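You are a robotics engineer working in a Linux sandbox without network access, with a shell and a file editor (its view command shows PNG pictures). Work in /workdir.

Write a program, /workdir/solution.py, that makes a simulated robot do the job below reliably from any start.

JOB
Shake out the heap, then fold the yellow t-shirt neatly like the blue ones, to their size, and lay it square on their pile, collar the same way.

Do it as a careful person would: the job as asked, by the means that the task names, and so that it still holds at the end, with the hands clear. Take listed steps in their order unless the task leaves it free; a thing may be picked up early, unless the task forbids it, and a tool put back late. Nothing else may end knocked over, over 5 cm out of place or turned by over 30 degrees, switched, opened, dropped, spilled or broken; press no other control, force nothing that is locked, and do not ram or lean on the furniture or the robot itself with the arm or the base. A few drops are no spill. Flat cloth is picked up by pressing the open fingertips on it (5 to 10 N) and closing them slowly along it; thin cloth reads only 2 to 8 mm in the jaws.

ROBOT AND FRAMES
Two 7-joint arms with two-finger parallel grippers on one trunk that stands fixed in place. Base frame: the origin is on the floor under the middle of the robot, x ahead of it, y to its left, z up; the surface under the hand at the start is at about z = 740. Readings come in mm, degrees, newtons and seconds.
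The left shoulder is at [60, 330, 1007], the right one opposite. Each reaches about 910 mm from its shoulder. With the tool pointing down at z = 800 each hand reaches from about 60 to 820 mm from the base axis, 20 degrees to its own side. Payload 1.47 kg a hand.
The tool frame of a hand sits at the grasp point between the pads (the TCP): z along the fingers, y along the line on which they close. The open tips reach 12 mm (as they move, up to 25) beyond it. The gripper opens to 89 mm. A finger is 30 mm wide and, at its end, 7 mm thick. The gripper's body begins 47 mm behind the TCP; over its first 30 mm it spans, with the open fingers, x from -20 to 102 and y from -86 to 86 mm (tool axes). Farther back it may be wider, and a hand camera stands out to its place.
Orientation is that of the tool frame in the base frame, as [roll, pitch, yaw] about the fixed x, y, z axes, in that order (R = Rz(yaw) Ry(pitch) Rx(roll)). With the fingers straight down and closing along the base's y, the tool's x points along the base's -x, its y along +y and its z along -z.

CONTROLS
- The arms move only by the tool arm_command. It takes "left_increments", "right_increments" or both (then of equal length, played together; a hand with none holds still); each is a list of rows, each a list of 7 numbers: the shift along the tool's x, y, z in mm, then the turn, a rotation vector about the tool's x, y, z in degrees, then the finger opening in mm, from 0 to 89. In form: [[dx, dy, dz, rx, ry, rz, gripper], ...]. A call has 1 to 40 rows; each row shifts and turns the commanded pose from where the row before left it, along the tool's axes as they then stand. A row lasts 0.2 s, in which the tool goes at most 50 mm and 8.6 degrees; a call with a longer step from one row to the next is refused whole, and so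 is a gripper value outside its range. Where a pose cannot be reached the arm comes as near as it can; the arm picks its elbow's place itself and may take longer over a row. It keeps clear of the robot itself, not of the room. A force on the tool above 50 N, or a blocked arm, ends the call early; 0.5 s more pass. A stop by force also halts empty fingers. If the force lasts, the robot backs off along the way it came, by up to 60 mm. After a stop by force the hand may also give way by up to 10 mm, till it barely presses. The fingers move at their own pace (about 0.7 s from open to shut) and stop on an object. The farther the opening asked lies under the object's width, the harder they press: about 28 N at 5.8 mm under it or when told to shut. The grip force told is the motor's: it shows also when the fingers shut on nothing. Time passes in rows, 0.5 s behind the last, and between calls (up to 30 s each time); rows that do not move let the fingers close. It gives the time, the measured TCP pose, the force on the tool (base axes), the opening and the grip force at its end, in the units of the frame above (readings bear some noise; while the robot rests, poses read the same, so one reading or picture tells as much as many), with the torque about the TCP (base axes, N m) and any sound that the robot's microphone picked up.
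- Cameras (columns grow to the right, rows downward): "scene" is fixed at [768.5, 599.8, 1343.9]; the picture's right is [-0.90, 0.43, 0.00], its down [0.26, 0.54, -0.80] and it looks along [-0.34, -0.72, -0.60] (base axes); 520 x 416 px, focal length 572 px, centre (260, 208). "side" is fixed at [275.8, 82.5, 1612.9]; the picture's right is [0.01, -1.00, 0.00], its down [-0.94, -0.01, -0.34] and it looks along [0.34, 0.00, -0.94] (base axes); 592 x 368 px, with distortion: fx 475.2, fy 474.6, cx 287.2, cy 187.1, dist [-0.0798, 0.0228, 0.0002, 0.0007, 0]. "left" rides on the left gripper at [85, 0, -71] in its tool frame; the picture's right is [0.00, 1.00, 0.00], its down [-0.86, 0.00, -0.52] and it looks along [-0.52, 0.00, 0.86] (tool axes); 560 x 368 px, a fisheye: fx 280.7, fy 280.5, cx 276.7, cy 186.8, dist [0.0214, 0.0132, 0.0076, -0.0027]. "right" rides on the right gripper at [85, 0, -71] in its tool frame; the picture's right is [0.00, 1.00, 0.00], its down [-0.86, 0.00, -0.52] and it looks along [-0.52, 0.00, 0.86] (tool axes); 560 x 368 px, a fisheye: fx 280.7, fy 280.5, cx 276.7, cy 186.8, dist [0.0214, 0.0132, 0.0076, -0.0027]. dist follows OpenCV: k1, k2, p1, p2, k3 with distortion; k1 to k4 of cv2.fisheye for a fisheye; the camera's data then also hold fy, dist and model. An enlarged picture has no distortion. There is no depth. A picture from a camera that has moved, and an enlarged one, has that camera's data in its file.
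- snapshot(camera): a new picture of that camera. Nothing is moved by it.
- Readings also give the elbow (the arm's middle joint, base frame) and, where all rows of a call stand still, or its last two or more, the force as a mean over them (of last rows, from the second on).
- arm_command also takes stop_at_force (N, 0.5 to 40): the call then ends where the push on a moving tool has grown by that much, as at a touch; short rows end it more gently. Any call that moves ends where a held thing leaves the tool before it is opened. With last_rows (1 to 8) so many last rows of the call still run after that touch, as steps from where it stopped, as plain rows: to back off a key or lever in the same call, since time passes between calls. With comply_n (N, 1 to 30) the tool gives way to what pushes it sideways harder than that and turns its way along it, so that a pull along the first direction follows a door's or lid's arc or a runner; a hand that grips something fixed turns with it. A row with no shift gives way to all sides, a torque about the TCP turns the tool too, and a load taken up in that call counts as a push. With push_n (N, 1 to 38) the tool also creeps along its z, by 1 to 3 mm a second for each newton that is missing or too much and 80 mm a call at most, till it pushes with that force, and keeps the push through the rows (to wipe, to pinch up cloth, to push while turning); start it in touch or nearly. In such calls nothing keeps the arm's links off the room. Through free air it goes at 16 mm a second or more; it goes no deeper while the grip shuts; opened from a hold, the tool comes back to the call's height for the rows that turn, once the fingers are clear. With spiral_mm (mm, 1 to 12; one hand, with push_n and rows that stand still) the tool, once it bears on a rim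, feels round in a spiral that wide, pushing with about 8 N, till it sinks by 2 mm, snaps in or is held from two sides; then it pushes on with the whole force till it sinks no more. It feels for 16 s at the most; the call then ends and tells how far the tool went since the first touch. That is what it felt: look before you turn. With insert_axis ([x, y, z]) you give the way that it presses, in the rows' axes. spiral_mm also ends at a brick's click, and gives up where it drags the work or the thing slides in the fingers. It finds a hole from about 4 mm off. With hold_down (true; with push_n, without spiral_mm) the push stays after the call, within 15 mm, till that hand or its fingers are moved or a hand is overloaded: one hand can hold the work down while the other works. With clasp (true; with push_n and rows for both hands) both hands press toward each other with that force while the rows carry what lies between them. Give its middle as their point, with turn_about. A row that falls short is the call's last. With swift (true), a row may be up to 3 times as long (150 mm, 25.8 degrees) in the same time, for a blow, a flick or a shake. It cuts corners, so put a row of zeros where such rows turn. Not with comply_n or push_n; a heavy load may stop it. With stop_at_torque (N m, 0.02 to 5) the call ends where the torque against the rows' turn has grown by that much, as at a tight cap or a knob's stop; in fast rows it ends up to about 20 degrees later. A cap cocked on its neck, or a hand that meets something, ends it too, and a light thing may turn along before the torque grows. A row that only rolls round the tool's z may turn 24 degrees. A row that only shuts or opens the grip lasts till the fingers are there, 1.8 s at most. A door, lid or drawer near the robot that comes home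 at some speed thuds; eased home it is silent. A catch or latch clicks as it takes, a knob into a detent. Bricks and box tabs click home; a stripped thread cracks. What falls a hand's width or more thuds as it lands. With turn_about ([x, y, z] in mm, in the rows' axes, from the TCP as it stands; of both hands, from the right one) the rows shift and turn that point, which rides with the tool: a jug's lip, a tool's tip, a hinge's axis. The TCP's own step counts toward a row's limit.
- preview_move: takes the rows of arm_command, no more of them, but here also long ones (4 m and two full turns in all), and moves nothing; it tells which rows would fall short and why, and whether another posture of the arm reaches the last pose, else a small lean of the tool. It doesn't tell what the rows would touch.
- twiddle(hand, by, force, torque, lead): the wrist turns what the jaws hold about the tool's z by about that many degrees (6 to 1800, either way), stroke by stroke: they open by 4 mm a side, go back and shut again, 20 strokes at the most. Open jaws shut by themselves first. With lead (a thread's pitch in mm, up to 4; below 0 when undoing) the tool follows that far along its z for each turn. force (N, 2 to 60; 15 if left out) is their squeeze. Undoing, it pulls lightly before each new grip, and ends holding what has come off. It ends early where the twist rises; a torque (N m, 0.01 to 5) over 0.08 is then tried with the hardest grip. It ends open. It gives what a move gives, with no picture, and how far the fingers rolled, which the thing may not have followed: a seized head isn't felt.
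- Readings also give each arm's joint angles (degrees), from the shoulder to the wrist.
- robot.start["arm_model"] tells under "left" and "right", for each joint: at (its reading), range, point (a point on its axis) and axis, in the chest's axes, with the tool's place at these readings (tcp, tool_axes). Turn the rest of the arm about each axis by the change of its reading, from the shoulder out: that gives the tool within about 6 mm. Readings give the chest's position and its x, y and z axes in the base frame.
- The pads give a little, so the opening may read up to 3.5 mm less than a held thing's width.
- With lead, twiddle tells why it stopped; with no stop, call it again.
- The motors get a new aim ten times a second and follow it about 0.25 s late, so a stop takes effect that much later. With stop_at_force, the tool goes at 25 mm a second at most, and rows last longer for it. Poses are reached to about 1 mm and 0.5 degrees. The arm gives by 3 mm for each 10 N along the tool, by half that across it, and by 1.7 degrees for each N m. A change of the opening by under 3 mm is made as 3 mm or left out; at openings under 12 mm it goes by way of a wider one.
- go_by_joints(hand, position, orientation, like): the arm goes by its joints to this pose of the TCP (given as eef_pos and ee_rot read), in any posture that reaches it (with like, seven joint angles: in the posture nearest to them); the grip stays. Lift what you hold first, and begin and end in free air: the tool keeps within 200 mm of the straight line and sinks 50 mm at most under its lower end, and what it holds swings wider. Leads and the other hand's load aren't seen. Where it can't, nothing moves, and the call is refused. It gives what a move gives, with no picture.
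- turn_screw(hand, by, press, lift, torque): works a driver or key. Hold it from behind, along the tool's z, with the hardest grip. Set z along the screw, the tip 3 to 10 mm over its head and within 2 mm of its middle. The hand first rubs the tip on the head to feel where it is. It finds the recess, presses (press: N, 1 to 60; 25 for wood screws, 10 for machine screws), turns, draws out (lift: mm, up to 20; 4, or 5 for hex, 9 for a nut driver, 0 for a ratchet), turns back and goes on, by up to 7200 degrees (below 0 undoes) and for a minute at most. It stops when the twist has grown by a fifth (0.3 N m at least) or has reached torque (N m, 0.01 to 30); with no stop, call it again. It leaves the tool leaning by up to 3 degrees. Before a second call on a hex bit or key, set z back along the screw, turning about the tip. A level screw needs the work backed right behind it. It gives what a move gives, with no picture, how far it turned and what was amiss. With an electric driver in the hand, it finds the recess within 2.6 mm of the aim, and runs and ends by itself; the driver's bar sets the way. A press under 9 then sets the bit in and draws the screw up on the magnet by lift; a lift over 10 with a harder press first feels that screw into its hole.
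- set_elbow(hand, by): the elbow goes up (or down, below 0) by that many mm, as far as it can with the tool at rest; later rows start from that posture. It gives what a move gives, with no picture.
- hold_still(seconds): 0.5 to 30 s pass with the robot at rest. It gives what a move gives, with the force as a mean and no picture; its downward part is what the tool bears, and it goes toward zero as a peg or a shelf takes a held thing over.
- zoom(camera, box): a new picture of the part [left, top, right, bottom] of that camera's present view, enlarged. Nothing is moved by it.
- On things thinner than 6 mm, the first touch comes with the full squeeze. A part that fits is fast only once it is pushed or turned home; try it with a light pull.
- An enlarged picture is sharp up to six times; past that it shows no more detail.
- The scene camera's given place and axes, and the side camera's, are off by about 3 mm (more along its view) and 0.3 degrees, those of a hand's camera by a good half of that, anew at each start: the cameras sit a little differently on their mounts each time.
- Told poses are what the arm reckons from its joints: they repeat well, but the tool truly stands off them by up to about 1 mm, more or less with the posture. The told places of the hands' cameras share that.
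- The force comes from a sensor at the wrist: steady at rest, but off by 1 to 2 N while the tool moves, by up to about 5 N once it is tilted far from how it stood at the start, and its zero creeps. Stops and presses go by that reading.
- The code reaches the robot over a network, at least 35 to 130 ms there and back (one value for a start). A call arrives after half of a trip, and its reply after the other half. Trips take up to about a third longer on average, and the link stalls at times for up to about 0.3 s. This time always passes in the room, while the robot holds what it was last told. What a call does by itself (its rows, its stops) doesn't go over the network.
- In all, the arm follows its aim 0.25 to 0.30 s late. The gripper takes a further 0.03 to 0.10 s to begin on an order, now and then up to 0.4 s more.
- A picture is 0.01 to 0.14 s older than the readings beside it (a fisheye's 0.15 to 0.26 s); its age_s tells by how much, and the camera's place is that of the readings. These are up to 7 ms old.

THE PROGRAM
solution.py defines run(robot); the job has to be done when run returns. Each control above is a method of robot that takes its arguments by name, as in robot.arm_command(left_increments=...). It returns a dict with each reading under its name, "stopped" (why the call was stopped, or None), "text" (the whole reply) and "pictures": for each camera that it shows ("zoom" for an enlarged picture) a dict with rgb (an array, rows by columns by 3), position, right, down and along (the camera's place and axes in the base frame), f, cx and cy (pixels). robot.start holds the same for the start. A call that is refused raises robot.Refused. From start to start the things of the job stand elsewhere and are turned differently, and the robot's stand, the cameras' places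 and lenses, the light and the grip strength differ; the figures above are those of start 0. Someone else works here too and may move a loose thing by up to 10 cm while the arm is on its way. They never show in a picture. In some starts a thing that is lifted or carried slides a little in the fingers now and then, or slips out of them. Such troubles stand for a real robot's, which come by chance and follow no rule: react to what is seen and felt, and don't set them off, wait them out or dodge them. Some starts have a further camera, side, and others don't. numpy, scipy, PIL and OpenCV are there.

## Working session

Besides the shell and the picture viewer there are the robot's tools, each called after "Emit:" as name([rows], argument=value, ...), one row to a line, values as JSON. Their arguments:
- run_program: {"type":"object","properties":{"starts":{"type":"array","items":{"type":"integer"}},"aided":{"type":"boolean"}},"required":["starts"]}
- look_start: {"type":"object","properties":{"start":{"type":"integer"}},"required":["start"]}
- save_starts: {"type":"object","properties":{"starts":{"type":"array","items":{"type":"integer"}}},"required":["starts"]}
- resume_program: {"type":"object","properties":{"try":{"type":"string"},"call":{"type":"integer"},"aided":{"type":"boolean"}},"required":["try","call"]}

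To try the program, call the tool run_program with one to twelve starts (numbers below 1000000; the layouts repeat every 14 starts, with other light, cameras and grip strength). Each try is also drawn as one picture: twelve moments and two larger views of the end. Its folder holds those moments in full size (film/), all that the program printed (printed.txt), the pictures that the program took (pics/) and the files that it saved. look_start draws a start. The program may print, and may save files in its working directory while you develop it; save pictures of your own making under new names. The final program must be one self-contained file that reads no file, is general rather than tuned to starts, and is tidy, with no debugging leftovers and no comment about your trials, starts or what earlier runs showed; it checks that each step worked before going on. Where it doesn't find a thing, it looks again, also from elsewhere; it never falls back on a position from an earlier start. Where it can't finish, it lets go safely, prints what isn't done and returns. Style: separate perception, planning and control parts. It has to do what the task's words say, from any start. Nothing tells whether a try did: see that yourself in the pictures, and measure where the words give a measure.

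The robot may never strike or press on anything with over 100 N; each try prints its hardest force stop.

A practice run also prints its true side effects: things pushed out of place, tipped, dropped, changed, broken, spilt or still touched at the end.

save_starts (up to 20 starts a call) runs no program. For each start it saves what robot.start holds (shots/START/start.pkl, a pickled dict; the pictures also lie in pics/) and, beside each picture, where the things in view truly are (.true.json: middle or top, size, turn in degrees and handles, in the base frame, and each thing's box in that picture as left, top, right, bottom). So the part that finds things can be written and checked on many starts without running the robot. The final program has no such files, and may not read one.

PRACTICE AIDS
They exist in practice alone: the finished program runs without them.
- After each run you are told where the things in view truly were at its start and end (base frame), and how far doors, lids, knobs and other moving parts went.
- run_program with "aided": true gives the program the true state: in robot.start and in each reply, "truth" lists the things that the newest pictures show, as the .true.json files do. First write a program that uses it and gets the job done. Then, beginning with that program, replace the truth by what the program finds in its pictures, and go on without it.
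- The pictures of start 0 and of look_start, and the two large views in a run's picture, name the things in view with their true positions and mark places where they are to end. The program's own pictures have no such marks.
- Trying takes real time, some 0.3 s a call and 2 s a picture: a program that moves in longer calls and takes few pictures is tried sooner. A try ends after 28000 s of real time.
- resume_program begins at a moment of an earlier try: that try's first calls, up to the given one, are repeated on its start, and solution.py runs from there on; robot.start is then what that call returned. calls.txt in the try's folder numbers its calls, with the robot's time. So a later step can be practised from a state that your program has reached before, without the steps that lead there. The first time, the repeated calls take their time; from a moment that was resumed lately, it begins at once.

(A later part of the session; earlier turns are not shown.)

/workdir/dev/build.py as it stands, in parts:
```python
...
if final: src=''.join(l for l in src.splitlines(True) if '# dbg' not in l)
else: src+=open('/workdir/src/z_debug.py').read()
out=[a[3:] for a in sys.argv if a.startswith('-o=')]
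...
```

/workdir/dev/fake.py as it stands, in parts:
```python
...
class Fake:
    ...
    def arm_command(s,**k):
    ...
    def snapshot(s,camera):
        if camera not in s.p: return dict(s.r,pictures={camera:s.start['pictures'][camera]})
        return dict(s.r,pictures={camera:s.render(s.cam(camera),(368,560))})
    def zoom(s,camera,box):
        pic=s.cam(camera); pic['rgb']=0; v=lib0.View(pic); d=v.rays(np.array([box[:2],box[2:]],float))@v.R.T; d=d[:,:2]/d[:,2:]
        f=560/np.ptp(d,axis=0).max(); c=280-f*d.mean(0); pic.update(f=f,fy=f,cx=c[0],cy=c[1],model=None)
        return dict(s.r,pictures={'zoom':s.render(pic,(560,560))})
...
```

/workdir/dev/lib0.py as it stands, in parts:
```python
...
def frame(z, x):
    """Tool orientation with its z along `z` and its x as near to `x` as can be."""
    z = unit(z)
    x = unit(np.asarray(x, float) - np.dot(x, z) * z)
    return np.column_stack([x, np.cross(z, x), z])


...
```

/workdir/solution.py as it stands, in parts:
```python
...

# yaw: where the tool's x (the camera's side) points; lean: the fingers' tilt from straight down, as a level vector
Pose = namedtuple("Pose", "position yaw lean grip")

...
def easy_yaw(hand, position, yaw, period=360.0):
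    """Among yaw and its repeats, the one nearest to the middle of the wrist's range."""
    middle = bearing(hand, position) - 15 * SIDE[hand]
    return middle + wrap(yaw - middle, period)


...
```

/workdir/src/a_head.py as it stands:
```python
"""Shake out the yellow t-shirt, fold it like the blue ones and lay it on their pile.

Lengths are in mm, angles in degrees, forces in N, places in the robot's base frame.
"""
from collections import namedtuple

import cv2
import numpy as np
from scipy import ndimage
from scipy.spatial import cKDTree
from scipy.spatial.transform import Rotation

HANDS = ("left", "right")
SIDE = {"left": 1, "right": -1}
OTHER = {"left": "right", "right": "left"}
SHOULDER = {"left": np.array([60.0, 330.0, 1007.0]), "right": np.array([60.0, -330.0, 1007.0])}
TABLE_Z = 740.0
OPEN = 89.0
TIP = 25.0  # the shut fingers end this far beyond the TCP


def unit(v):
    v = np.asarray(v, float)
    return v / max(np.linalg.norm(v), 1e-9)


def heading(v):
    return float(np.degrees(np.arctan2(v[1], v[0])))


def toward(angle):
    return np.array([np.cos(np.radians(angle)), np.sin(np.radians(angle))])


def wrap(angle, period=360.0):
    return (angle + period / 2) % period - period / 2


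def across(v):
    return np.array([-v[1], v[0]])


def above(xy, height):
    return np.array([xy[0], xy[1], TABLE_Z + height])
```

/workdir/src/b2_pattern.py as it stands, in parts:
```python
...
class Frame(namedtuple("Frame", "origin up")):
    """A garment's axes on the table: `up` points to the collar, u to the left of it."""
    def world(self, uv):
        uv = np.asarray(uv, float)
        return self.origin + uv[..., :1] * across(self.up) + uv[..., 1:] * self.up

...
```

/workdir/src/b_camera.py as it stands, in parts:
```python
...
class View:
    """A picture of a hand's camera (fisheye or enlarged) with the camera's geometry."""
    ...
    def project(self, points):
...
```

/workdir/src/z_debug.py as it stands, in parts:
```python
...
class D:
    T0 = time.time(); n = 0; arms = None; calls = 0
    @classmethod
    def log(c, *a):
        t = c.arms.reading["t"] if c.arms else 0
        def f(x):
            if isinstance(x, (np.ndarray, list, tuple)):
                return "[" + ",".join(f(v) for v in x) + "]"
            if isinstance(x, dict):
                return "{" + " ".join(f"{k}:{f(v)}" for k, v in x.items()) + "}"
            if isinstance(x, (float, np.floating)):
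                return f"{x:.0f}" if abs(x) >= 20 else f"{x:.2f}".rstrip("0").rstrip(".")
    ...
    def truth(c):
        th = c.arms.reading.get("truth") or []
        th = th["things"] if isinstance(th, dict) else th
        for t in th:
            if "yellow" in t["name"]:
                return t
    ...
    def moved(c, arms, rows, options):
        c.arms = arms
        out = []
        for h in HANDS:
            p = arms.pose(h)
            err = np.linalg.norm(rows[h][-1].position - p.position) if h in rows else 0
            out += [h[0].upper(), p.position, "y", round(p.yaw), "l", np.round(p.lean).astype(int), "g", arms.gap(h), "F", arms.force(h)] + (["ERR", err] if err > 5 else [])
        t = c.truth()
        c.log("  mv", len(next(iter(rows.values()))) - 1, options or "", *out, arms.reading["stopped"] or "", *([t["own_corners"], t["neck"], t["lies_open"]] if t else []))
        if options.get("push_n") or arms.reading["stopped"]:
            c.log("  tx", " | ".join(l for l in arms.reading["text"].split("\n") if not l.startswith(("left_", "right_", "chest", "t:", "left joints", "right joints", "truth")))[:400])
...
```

Emit:
run_program(starts=[1])

```text
start 1: the program ran to its end; ended at 11 s after 8 calls; force stops 0; side effects: none; picture: runs/006_start1/film.png
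truly, at the start (base frame, mm): yellow t-shirt middle [558.0, 44.0, 772.0], its own corners (two of the hem, then the upper outer ends) [[479.0, 40.0, 741.0], [551.0, 49.0, 741.0], [607.0, -54.0, 741.0], [503.0, 121.0, 741.0]], the middle of its top edge [642.0, 22.0, 745.0], 20% lying open; folded blue t-shirt middle [610.0, 383.0, 779.0], turned -75.0 degrees; napkin middle [620.0, -375.0, 753.0], its own corners [[577.0, -342.0, 741.0], [625.0, -281.0, 743.0], [789.0, -352.0, 741.0], [544.0, -497.0, 741.0]], 41% lying open; folded blue t-shirt middle [620.0, 395.0, 758.0], turned -78.0 degrees; white laundry board middle [614.0, 388.0, 744.0], turned -76.0 degrees
truly, at the end (base frame, mm): yellow t-shirt middle [558.0, 44.0, 772.0], its own corners (two of the hem, then the upper outer ends) [[479.0, 40.0, 741.0], [551.0, 49.0, 741.0], [607.0, -54.0, 741.0], [503.0, 121.0, 741.0]], the middle of its top edge [642.0, 22.0, 745.0], 20% lying open; folded blue t-shirt middle [610.0, 383.0, 779.0], turned -75.0 degrees; napkin middle [620.0, -375.0, 753.0], its own corners [[577.0, -342.0, 741.0], [625.0, -281.0, 743.0], [789.0, -352.0, 741.0], [544.0, -497.0, 741.0]], 41% lying open; folded blue t-shirt middle [620.0, 395.0, 758.0], turned -78.0 degrees; white laundry board middle [614.0, 388.0, 744.0], turned -76.0 degrees
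3 {'stopped': None, 'text': 'every row is in reach', 'every row is in reach': '', 'pictures': {}}
PREVIEW 6.8 {'stopped': None, 'text': 'left hand would fall short: row 10 (row 10: the arm would meet the other arm; short by 33.0 mm and 15.0 degrees; another posture of the arm reaches the last pose)\nright hand would fall short: row 10 (row 10: the arm would meet the other arm; short by 28.0 mm and 13.0 degrees; another posture of the arm reaches the last pose)', 'left hand would fall short': 'row 10 (row 10: the arm would meet the other arm; short by 33.0 mm and 15.0 degrees; another posture of the arm reaches the last pose)', 'right hand would fall short': 'row 10 (row 10: the arm would meet the other arm; short by 28.0 mm and 13.0 degrees; another posture of the arm reaches the last pose)', 'pictures': {}}
PREVIEW 1.3 {'stopped': None, 'text': 'left hand would fall short: row 3, 4, 5 (row 3: the arm is stretched; short by 85.0 mm and 12.0 degrees; no clear posture reaches the last pose from here)', 'left hand would fall short': 'row 3, 4, 5 (row 3: the arm is stretched; short by 85.0 mm and 12.0 degrees; no clear posture reaches the last pose from here)', 'pictures': {}}
a ['stopped', 'text', 't', "left joints allow a turn about the tool's z of", "right joints allow a turn about the tool's z of", 'chest position', 'chest axes', 'pictures'] None
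t: 3.8
left_eef_pos: [334.7, 201.8, 920.9]
left_ee_rot: [-180.0, -0.4, -77.0]
left_joint angles: [29.0, -30.7, -4.0, 153.1, -2.1, 57.3, -50.4]
left_elbow: [-29.9, 383.9, 1286.0]
right_eef_pos: [613.6, 79.2, 921.2]
right_ee_rot: [179.7, -1.7, 39.0]
right_joint angles: [57.0, 55.5, -45.0, 52.3, 36.2, 81.7, -16.3]
right_elbow: [234.0, -130.1, 1141.8]
left joints allow a turn about the tool's z of: [180.0, -270.0]
right joints allow a turn about the tool's z of: [200.0, -170.0]
b ['stopped', 'text', 't', "left joints allow a turn about the tool's z of", "right joints allow a turn about the tool's z of", 'chest position', 'chest axes', 'pictures'] None
t: 11.1
left_eef_pos: [504.1, 51.4, 949.1]
left_ee_rot: [-179.7, 2.1, 90.5]
left_joint angles: [33.0, 10.6, -1.9, 107.2, 2.7, 61.4, 120.5]
left_elbow: [149.0, 273.9, 1285.0]
right_eef_pos: [503.9, -52.9, 948.2]
right_ee_rot: [-179.9, 2.1, -90.3]
right_joint angles: [67.9, 13.0, -39.7, 107.7, 11.5, 61.7, 113.9]
right_elbow: [131.1, -245.0, 1283.1]
left joints allow a turn about the tool's z of: [300.0, -50.0]
right joints allow a turn about the tool's z of: [80.0, -80.0]
```

```bash
cd /workdir && cat > src/c_plan.py <<'E'


# ---------------------------------------------------------------------------------------------
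# Planning: the arms' geometry
# ---------------------------------------------------------------------------------------------

# yaw: where the tool's x (the camera's side) points; lean: the fingers' tilt from straight down, as a level vector
Pose = namedtuple("Pose", "position yaw lean grip")
UPPER_ARM, FOREARM, WRIST_OFFSET, HAND_LENGTH = 297.0, 352.0, 76.0, 246.0
REACH = 628.0  # from the shoulder to the wrist, with the elbow still a little bent
HAND_BALLS = np.array([[0, 0, 0, 28], [0, 32, -60, 40], [0, -32, -60, 40], [85, 0, -71, 32], [45, 0, -105, 38],
                       [0, 0, -120, 52], [0, 0, -185, 52], [0, 0, -250, 58]], float)


def fingers(lean):
    angle = np.radians(np.hypot(*lean))
    return np.append(np.sin(angle) * unit(lean), -np.cos(angle))


def orientation(yaw, lean):
    c, s = toward(yaw)
    return cv2.Rodrigues(np.radians([lean[1], -lean[0], 0.0]))[0] @ np.array([[c, s, 0], [s, -c, 0], [0, 0, -1]])


def bearing(hand, position):
    return heading(np.asarray(position[:2]) - SHOULDER[hand][:2])


def easy_yaw(hand, position, yaw):
    """Among yaw and its repeats, the one nearest to the middle of the wrist's range."""
    middle = bearing(hand, position)
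    return middle + wrap(yaw - middle)


def wrist(hand, pose):
    """The wrist's place, from the shoulder."""
    along = fingers(pose.lean)
    flange = pose.position - HAND_LENGTH * along - SHOULDER[hand]
    return flange - WRIST_OFFSET * unit(flange - (flange @ along) * along)


def strain(hand, pose):
    """Zero for a comfortable pose; grows as the arm has to stretch or the wrist to twist."""
    twist = abs(pose.yaw - bearing(hand, pose.position))
    return 8 * max(0, np.linalg.norm(wrist(hand, pose)) - REACH) + max(0, twist - 115) + 6 * max(0, twist - 145)


def balls(hand, pose):
    """Balls (x, y, z, radius) that cover the hand and the forearm, with the elbow taken to point up."""
    centres = pose.position + HAND_BALLS[:, :3] @ orientation(pose.yaw, pose.lean).T
    joint = wrist(hand, pose)
    line, length = unit(joint), min(np.linalg.norm(joint), UPPER_ARM + FOREARM)
    along = (UPPER_ARM ** 2 - FOREARM ** 2 + length ** 2) / (2 * length)
    elbow = along * line + np.sqrt(max(UPPER_ARM ** 2 - along ** 2, 0)) * unit([0, 0, 1] - line[2] * line)
    arm = SHOULDER[hand] + np.linspace(joint, elbow, 5)
    return np.column_stack([np.vstack([centres, arm]), np.r_[HAND_BALLS[:, 3], 62, 64, 68, 74, 80]])


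def clearance(one, other):
    """The least gap between two arms' balls, over the moments (last axis but two) of a move."""
    one, other = one[..., :, None, :], other[..., None, :, :]
    return (np.linalg.norm(one[..., :3] - other[..., :3], axis=-1) - one[..., 3] - other[..., 3]).min(axis=(-1, -2, -3))


def reaching(hand, tip, yaw, lean=(0.0, 0.0), grip=0.0):
    """The pose with the fingertips there, leaning as much farther from the shoulder as reaching takes."""
    outward, tried = toward(bearing(hand, tip)), []
    for extra in range(0, 75, 3):
        tilt = lean + extra * outward
        tried.append(Pose(tip - TIP * fingers(tilt), yaw, tilt, grip))
        if np.linalg.norm(wrist(hand, tried[-1])) <= REACH:
            return tried[-1]
    return min(tried, key=lambda pose: np.linalg.norm(wrist(hand, pose)))


def looking(hand, camera, yaw):
    """The pose in which the hand's camera, at that place, has a clear view of what lies under it."""
    lean = 17 * toward(yaw)
    axes = orientation(yaw, lean)
    return reaching(hand, camera + axes @ ([0, 0, TIP] - HAND_BALLS[3, :3]), yaw, lean, OPEN)


def parked(hand):
    return reaching(hand, np.array([330.0, 480 * SIDE[hand], 1100]), -40.0 * SIDE[hand], grip=OPEN)


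# ---------------------------------------------------------------------------------------------
# Planning: pinches and the ways that the hands go with them
# ---------------------------------------------------------------------------------------------

# The fingers meet at `point`. With sweep 1 the finger that `closing` points to stays put, and the other comes to it.
Grasp = namedtuple("Grasp", "point closing opening sweep thickness cost")
# hover, touch, shut: the poses of the pinch; route: the poses that follow it
Plan = namedtuple("Plan", "cost grasp hover touch shut route")


def tip_grasp(tip, inward):
    return Grasp(tip + 22 * inward, across(inward), 64.0, 0.0, 6.0, 0.0)


def edge_grasps(edge, inward, depth=26.0, thickness=3.0, askew=(0, 15, -15)):
    return [Grasp(edge + depth * inward, toward(heading(inward) + angle), depth + X["beyond"], 1.0, thickness, 0.7 * abs(angle))
            for angle in askew]


def corner_grasps(tip, inward, best, depth=32.0, thickness=3.0):
    """Pinches of a corner from every side; the nearer they close along `best`, the better."""
    grasps = []
    for angle in (-90, -67, -45, -22, 0, 22, 45, 67):
        closing = toward(heading(inward) + angle)
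        cost = 0.25 * abs(wrap(heading(closing) - heading(best), 180))
        opening, sweep = (1.9 * depth, 0.0) if abs(angle) > 80 else (0.85 * depth + X["beyond"], 1.0)
        grasps.append(Grasp(tip + depth * inward, closing, opening, sweep, thickness, cost))
    return grasps


def pinch_plans(hand, grasps):
    """The ways for one hand to make one of these pinches."""
    for grasp in grasps:
        for side in (90, -90):
            yaw = easy_yaw(hand, grasp.point, heading(grasp.closing) + side)
            for tilt in (0, 10, -10, 20, -20, 30, 40):
                lean = tilt * toward(yaw) + X["scoop"] * grasp.sweep * grasp.closing
                corner = FINGER_WIDTH / 2 * np.sin(np.radians(tilt))
                tip = above(grasp.point + 0.6 * corner * toward(yaw), grasp.thickness + abs(corner))
                shut = Pose(tip - TIP * fingers(lean), yaw, lean, 0.0)
                start = tip - np.append(grasp.sweep * grasp.opening / 2 * grasp.closing, 0)
                length = np.interp(grasp.opening, (0, 40, 50, 64, OPEN), (TIP, 23.6, 22, 19.5, 12))
                touch = Pose(start - (length + 2) * fingers(lean), yaw, lean, grasp.opening)
                hover = touch._replace(position=touch.position - 60 * fingers(lean))
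                cost = grasp.cost + 0.6 * abs(tilt) + max(strain(hand, pose) for pose in (touch, shut))
                yield Plan(cost, grasp, hover, touch, shut, [])


def with_routes(hand, grasps, routes, keep=40):
    """Pinch plans, cheapest first, each completed by the (cost, poses) that routes(hand, plan) offers."""
    plans = sorted(pinch_plans(hand, grasps), key=lambda plan: plan.cost)[:keep]
    plans = [plan._replace(cost=plan.cost + cost + max((strain(hand, pose) for pose in poses), default=0), route=poses)
             for plan in plans if plan.cost < plans[0].cost + 120 for cost, poses in routes(hand, plan)]
    return sorted(plans, key=lambda plan: plan.cost)


def stay(hand, plan):
    return [(0.0, [])]


def best_pair(options, margin=30.0):
    """(cost, {hand: plan}) for the cheapest two plans that keep the arms apart."""
    shapes = {hand: np.array([[balls(hand, pose) for pose in (plan.hover, plan.touch, plan.shut, *plan.route)]
                              for plan in plans], np.float32) for hand, plans in options.items()}
    right_costs = np.array([plan.cost for plan in options["right"]])
    best = (np.inf, None)
    for plan, shape in zip(options["left"], shapes["left"]):
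        if plan.cost + right_costs[0] >= best[0]:
            break
        costs = plan.cost + right_costs + 4 * np.maximum(0, margin - clearance(shape, shapes["right"]))
        if costs.min() < best[0]:
            best = (float(costs.min()), {"left": plan, "right": options["right"][int(np.argmin(costs))]})
    return best


def two_handed(one, other, routes):
    """The best plans for taking both sets of grasps, whichever hand takes which.

    routes(left's point, right's point) gives the function that offers the ways on from there.
    """
    results = []
    for left, right in ((one, other), (other, one)):
        ways = routes(left[0].point, right[0].point)
        results.append(best_pair({"left": with_routes("left", left, ways), "right": with_routes("right", right, ways)}))
    D.log("costs", [r[0] for r in results])  # dbg
    return min(results, key=lambda result: result[0])


def letting_go(hand, pose, away):
    """Poses that open the fingers and draw them off the cloth in the direction `away`."""
    tip = pose.position + TIP * fingers(pose.lean)
    return [pose._replace(grip=RELEASE),
            reaching(hand, tip + np.append(38 * away, 4), pose.yaw, pose.lean, RELEASE),
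            reaching(hand, tip + np.append(45 * away, 70), pose.yaw, pose.lean, RELEASE)]


def fold_routes(point, onward, thickness):
    """Routes that turn the pinched part over the line through `point`; `onward` is the way it goes."""
    def routes(hand, plan):
        start, lean = plan.grasp.point, plan.shut.lean
        radius = (point - start) @ onward
        sideways = lean - (lean @ onward) * onward
        for end_tilt in (32, 16, 0):
            poses = []
            for share, rise in ((0.17, 0.5), (0.5, 0.82), (0.8, 0.6), (1.0, 0.0)):
                tip = above(start + (2 * radius - 2) * share * onward, max(rise * radius, 0) * 0.92 + (thickness + 9) * share)
                poses.append(reaching(hand, tip, plan.shut.yaw, (1 - share) * lean + share * (sideways - end_tilt * onward)))
            yield 0.7 * (32 + poses[-1].lean @ onward), poses + letting_go(hand, poses[-1], onward)
    return lambda left, right: routes


def holding(hand, lane, yaw, span, along, height, tilt=0.0):
    """One hand's pose when both hold the cloth stretched across the lane."""
    return reaching(hand, above(lane.world([SIDE[hand] * span / 2, along]), height), yaw, tilt * lane.up)


def laying(hand, lane, yaw, span, hang, lead):
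    """Poses that trail hanging cloth onto the lane toward the robot, and let it go `lead` from the lane's start."""
    poses = [holding(hand, lane, yaw, span, lead + hang + 55, hang + 15),
             holding(hand, lane, yaw, span, lead + hang / 2 + 75, hang / 2 + 20, 15),
             holding(hand, lane, yaw, span, lead + 85, 50, 28),
             holding(hand, lane, yaw, span, lead, 14, 36)]
    return poses + letting_go(hand, poses[-1], -lane.up)


def spread_routes(lane, hang, lead):
    """Routes that lift cloth by two points till it hangs free over the lane, then lay it down."""
    def for_points(left, right):
        span, turn = np.linalg.norm(left - right), wrap(heading(across(lane.up)) - heading(left - right))

        def routes(hand, plan):
            yaw = plan.shut.yaw + turn
            middle = (left + right) / 2
            halfway = Frame((middle + lane.world([0, SHAKE_AT])) / 2, toward(heading(lane.up) - turn / 2))
            yield 0.3 * abs(turn), [reaching(hand, above(plan.grasp.point, 110), plan.shut.yaw, plan.shut.lean),
                                    holding(hand, halfway, yaw - turn / 2, span, 0, hang / 2 + 90),
                                    holding(hand, lane, yaw, span, SHAKE_AT, hang + 45),
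                                    *laying(hand, lane, yaw, span, hang, lead)]
        return routes
    return for_points
E
python - <<'E'
import re
p='/workdir/src/a_head.py'; s=open(p).read()
s=s.replace('''TIP = 25.0  # the shut fingers end this far beyond the TCP
''','''RELEASE = 24.0  # the opening that lets cloth go
TIP = 25.0  # the shut fingers end this far beyond the TCP
FINGER_WIDTH = 30.0
SHAKE_AT = 170.0  # how far along the lane the shirt is shaken
''')
open(p,'w').write(s)
E
cat > src/d_control.py <<'E'


# ---------------------------------------------------------------------------------------------
# Control
# ---------------------------------------------------------------------------------------------

class Setback(Exception):
    """A step did not come out as planned."""


class Arms:
    """Moves of both hands, given as poses in the base frame."""

    def __init__(self, robot):
        self.robot = robot
        self.reading = robot.start
        self.grip = {hand: OPEN for hand in HANDS}
        self.grip = {h: 0.0 if robot.start[h + "_finger_gap"] < 15 else min(OPEN, robot.start[h + "_finger_gap"]) for h in HANDS}  # dbg

    def axes(self, hand):
        return Rotation.from_euler("xyz", self.reading[hand + "_ee_rot"], degrees=True).as_matrix()

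    def position(self, hand):
        return np.array(self.reading[hand + "_eef_pos"], float)

    def tip(self, hand):
        return self.position(hand) + TIP * self.axes(hand)[:, 2]

    def force(self, hand):
        return np.array(self.reading[hand + "_wrist_force"], float)

    def gap(self, hand):
        return self.reading[hand + "_finger_gap"]

    def pose(self, hand):
        axes, position = self.axes(hand), self.position(hand)
        lean = unit(axes[:2, 2]) * np.degrees(np.arccos(np.clip(-axes[2, 2], -1, 1)))
        yaw = heading((orientation(0, lean) * [1, -1, -1]).T @ axes[:, 0])
        by_wrist = bearing(hand, position) + SIDE[hand] * self.reading[hand + "_joint angles"][6]
        return Pose(position, by_wrist + wrap(yaw - by_wrist), lean, self.grip[hand])

    def path(self, legs, step=48.0, turn=8.3):
        """Both hands' poses, row by row, through the legs; a leg reads {hand: pose}."""
        rows = {hand: [self.pose(hand)] for hand in HANDS}
        for leg in legs:
            ends = {hand: (rows[hand][-1], leg.get(hand, rows[hand][-1])) for hand in HANDS}
            count = int(np.ceil(max(max(1, np.linalg.norm(b.position - a.position) / step,
                                        1.12 * np.hypot(b.yaw - a.yaw, np.linalg.norm(b.lean - a.lean)) / turn)
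                                    for a, b in ends.values())))
            for hand, (a, b) in ends.items():
                rows[hand] += [Pose(*(p + share * (q - p) for p, q in zip(a, b)))._replace(grip=b.grip)
                               for share in np.arange(1, count + 1) / count]
        return rows

    def move(self, legs, step=48.0, turn=8.3, **options):
        """Goes through the legs; raises Setback if a hand is stopped or falls short."""
        rows = {hand: poses for hand, poses in self.path(legs, step, turn).items() if any(hand in leg for leg in legs)}
        steps = {}
        for hand, poses in rows.items():
            axes = [orientation(pose.yaw, pose.lean) for pose in poses]
            steps[hand] = [[*map(float, axes[i].T @ (poses[i + 1].position - poses[i].position)),
                            *map(float, Rotation.from_matrix(axes[i].T @ axes[i + 1]).as_rotvec(degrees=True)),
                            float(poses[i + 1].grip)] for i in range(len(poses) - 1)]
        for first in range(0, len(next(iter(steps.values()))), 40):
            part = {hand: steps[hand][first:first + 40] for hand in steps}
            self.reading = self.robot.arm_command(**{hand + "_increments": part[hand] for hand in part}, **options)
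            self.grip.update({hand: part[hand][-1][6] for hand in part})
            if self.reading["stopped"]:
                break
        D.moved(self, rows, options)  # dbg
        miss = max(np.linalg.norm(poses[-1].position - self.position(hand)) for hand, poses in rows.items())
        if self.reading["stopped"] or miss > 22:
            raise Setback(self.reading["stopped"] or "a hand fell short")

    def follow(self, routes, **options):
        """Moves along {hand: poses}, the hands in step."""
        self.move([dict(zip(routes, poses)) for poses in zip(*routes.values())], **options)

    def travel(self, goals, settle=False):
        """A quick move through free air: both hands at once, or in turn where they would meet."""
        ways = [[goals]]
        for hand in goals:
            rest = {other: pose for other, pose in goals.items() if other != hand}
            ways += [[{hand: goals[hand]}, rest], [{hand: parked(hand)}, rest, {hand: goals[hand]}]]

        def rank(legs):
            rows = self.path(legs, 110.0, 20.0)
            gap = clearance(*(np.array([balls(hand, pose) for pose in rows[hand][1:]]) for hand in HANDS))
            return len(rows["left"]) + max(0, 25 - gap)
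        self.move([leg for leg in min(ways, key=rank) if leg] + [{}] * settle, 110.0, 20.0, swift=True)

    def pinch(self, plans):
        """Presses the open fingertips on the cloth and closes them along it."""
        self.travel({hand: plan.hover for hand, plan in plans.items()})
        self.move([{hand: plan.touch for hand, plan in plans.items()}], step=30.0)
        routes = {}
        for hand, plan in plans.items():
            pose, grasp = self.pose(hand), plan.grasp
            sweep = np.append(grasp.sweep * grasp.opening / 2 * grasp.closing, 0)
            shares = np.linspace(0, 1, 8 if any(other.grasp.sweep for other in plans.values()) else 3)
            routes[hand] = [pose._replace(position=pose.position + share * sweep, grip=(1 - share) * grasp.opening)
                            for share in shares]
        self.follow(routes, push_n=7)
        self.check_hold(plans)

    def check_hold(self, hands):
        for hand in hands:
            if self.gap(hand) < 0.8:
                raise Setback(f"the {hand} hand holds no cloth")

    def gripper_parts(self, hand):
        """Corner points of boxes round the fingers and the palm, which hide part of the hand's picture."""
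        half = self.gap(hand) / 2
        boxes = [((-18, 18), (s * (half - 3), s * (half + 16)), (-40, 27 - half / 3.6)) for s in (1, -1)]
        boxes += [((-20, 20), (s * (half - 12), s * 95), (-70, -22)) for s in (1, -1)]
        boxes += [((-25, 25), (-70, 70), (-75, -48))]
        return [self.position(hand) + np.array(np.meshgrid(*box)).reshape(3, -1).T @ self.axes(hand).T for box in boxes]

    def view(self, hand):
        return View(self.robot.snapshot(camera=hand)["pictures"][hand], self.gripper_parts(hand))

    def close_up(self, hand, view, points):
        """An enlarged picture of the part of the hand's present view that holds these points."""
        pixels = view.project(points)
        limit = np.array(view.rgb.shape[1::-1])
        box = [*np.clip(pixels.min(axis=0), 0, limit - 20), *np.clip(pixels.max(axis=0), 20, limit)]
        picture = self.robot.zoom(camera=hand, box=[int(v) for v in box])["pictures"]["zoom"]
        return View(picture, self.gripper_parts(hand))
E
python - <<'E'
p='/workdir/src/z_debug.py'; s=open(p).read()
old=s[s.index("        out = []\n"):s.index("    @classmethod\n    def chart")]
new='''        out = []; bad = False
        for h in rows:
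            p = arms.pose(h)
            err = np.linalg.norm(rows[h][-1].position - p.position)
            bad |= err > 12
            out += [h[0].upper(), p.position, "y", round(p.yaw), "l", np.round(p.lean).astype(int), "g", arms.gap(h), "F", arms.force(h)] + (["ERR", err] if err > 5 else [])
        t = c.truth()
        c.log("  mv", len(next(iter(rows.values()))) - 1, "".join(k[0] for k in options), *out, arms.reading["stopped"] or "", *(["|", t["own_corners"], t["neck"], t["lies_open"], t["top_z"]] if t else []))
        with open("joints.txt", "a") as o:
            o.write(json.dumps([arms.reading["t"]] + [arms.reading[h + k] for h in HANDS for k in ("_eef_pos", "_ee_rot", "_elbow", "_joint angles")]) + "\\n")
        std = ("left_", "right_", "chest", "t:", "left joints", "right joints", "truth")
        extra = [l for l in arms.reading.get("text", "").split("\\n") if l.strip() and not l.startswith(std)]
        if extra or bad:
            c.log("  tx", " | ".join(extra)[:500], *([arms.reading[h + k] for h in HANDS for k in ("_joint angles", "_elbow")] if bad else []))
'''
s=s.replace(old,new); open(p,'w').write(s)
E
```

```text
(no output)
```

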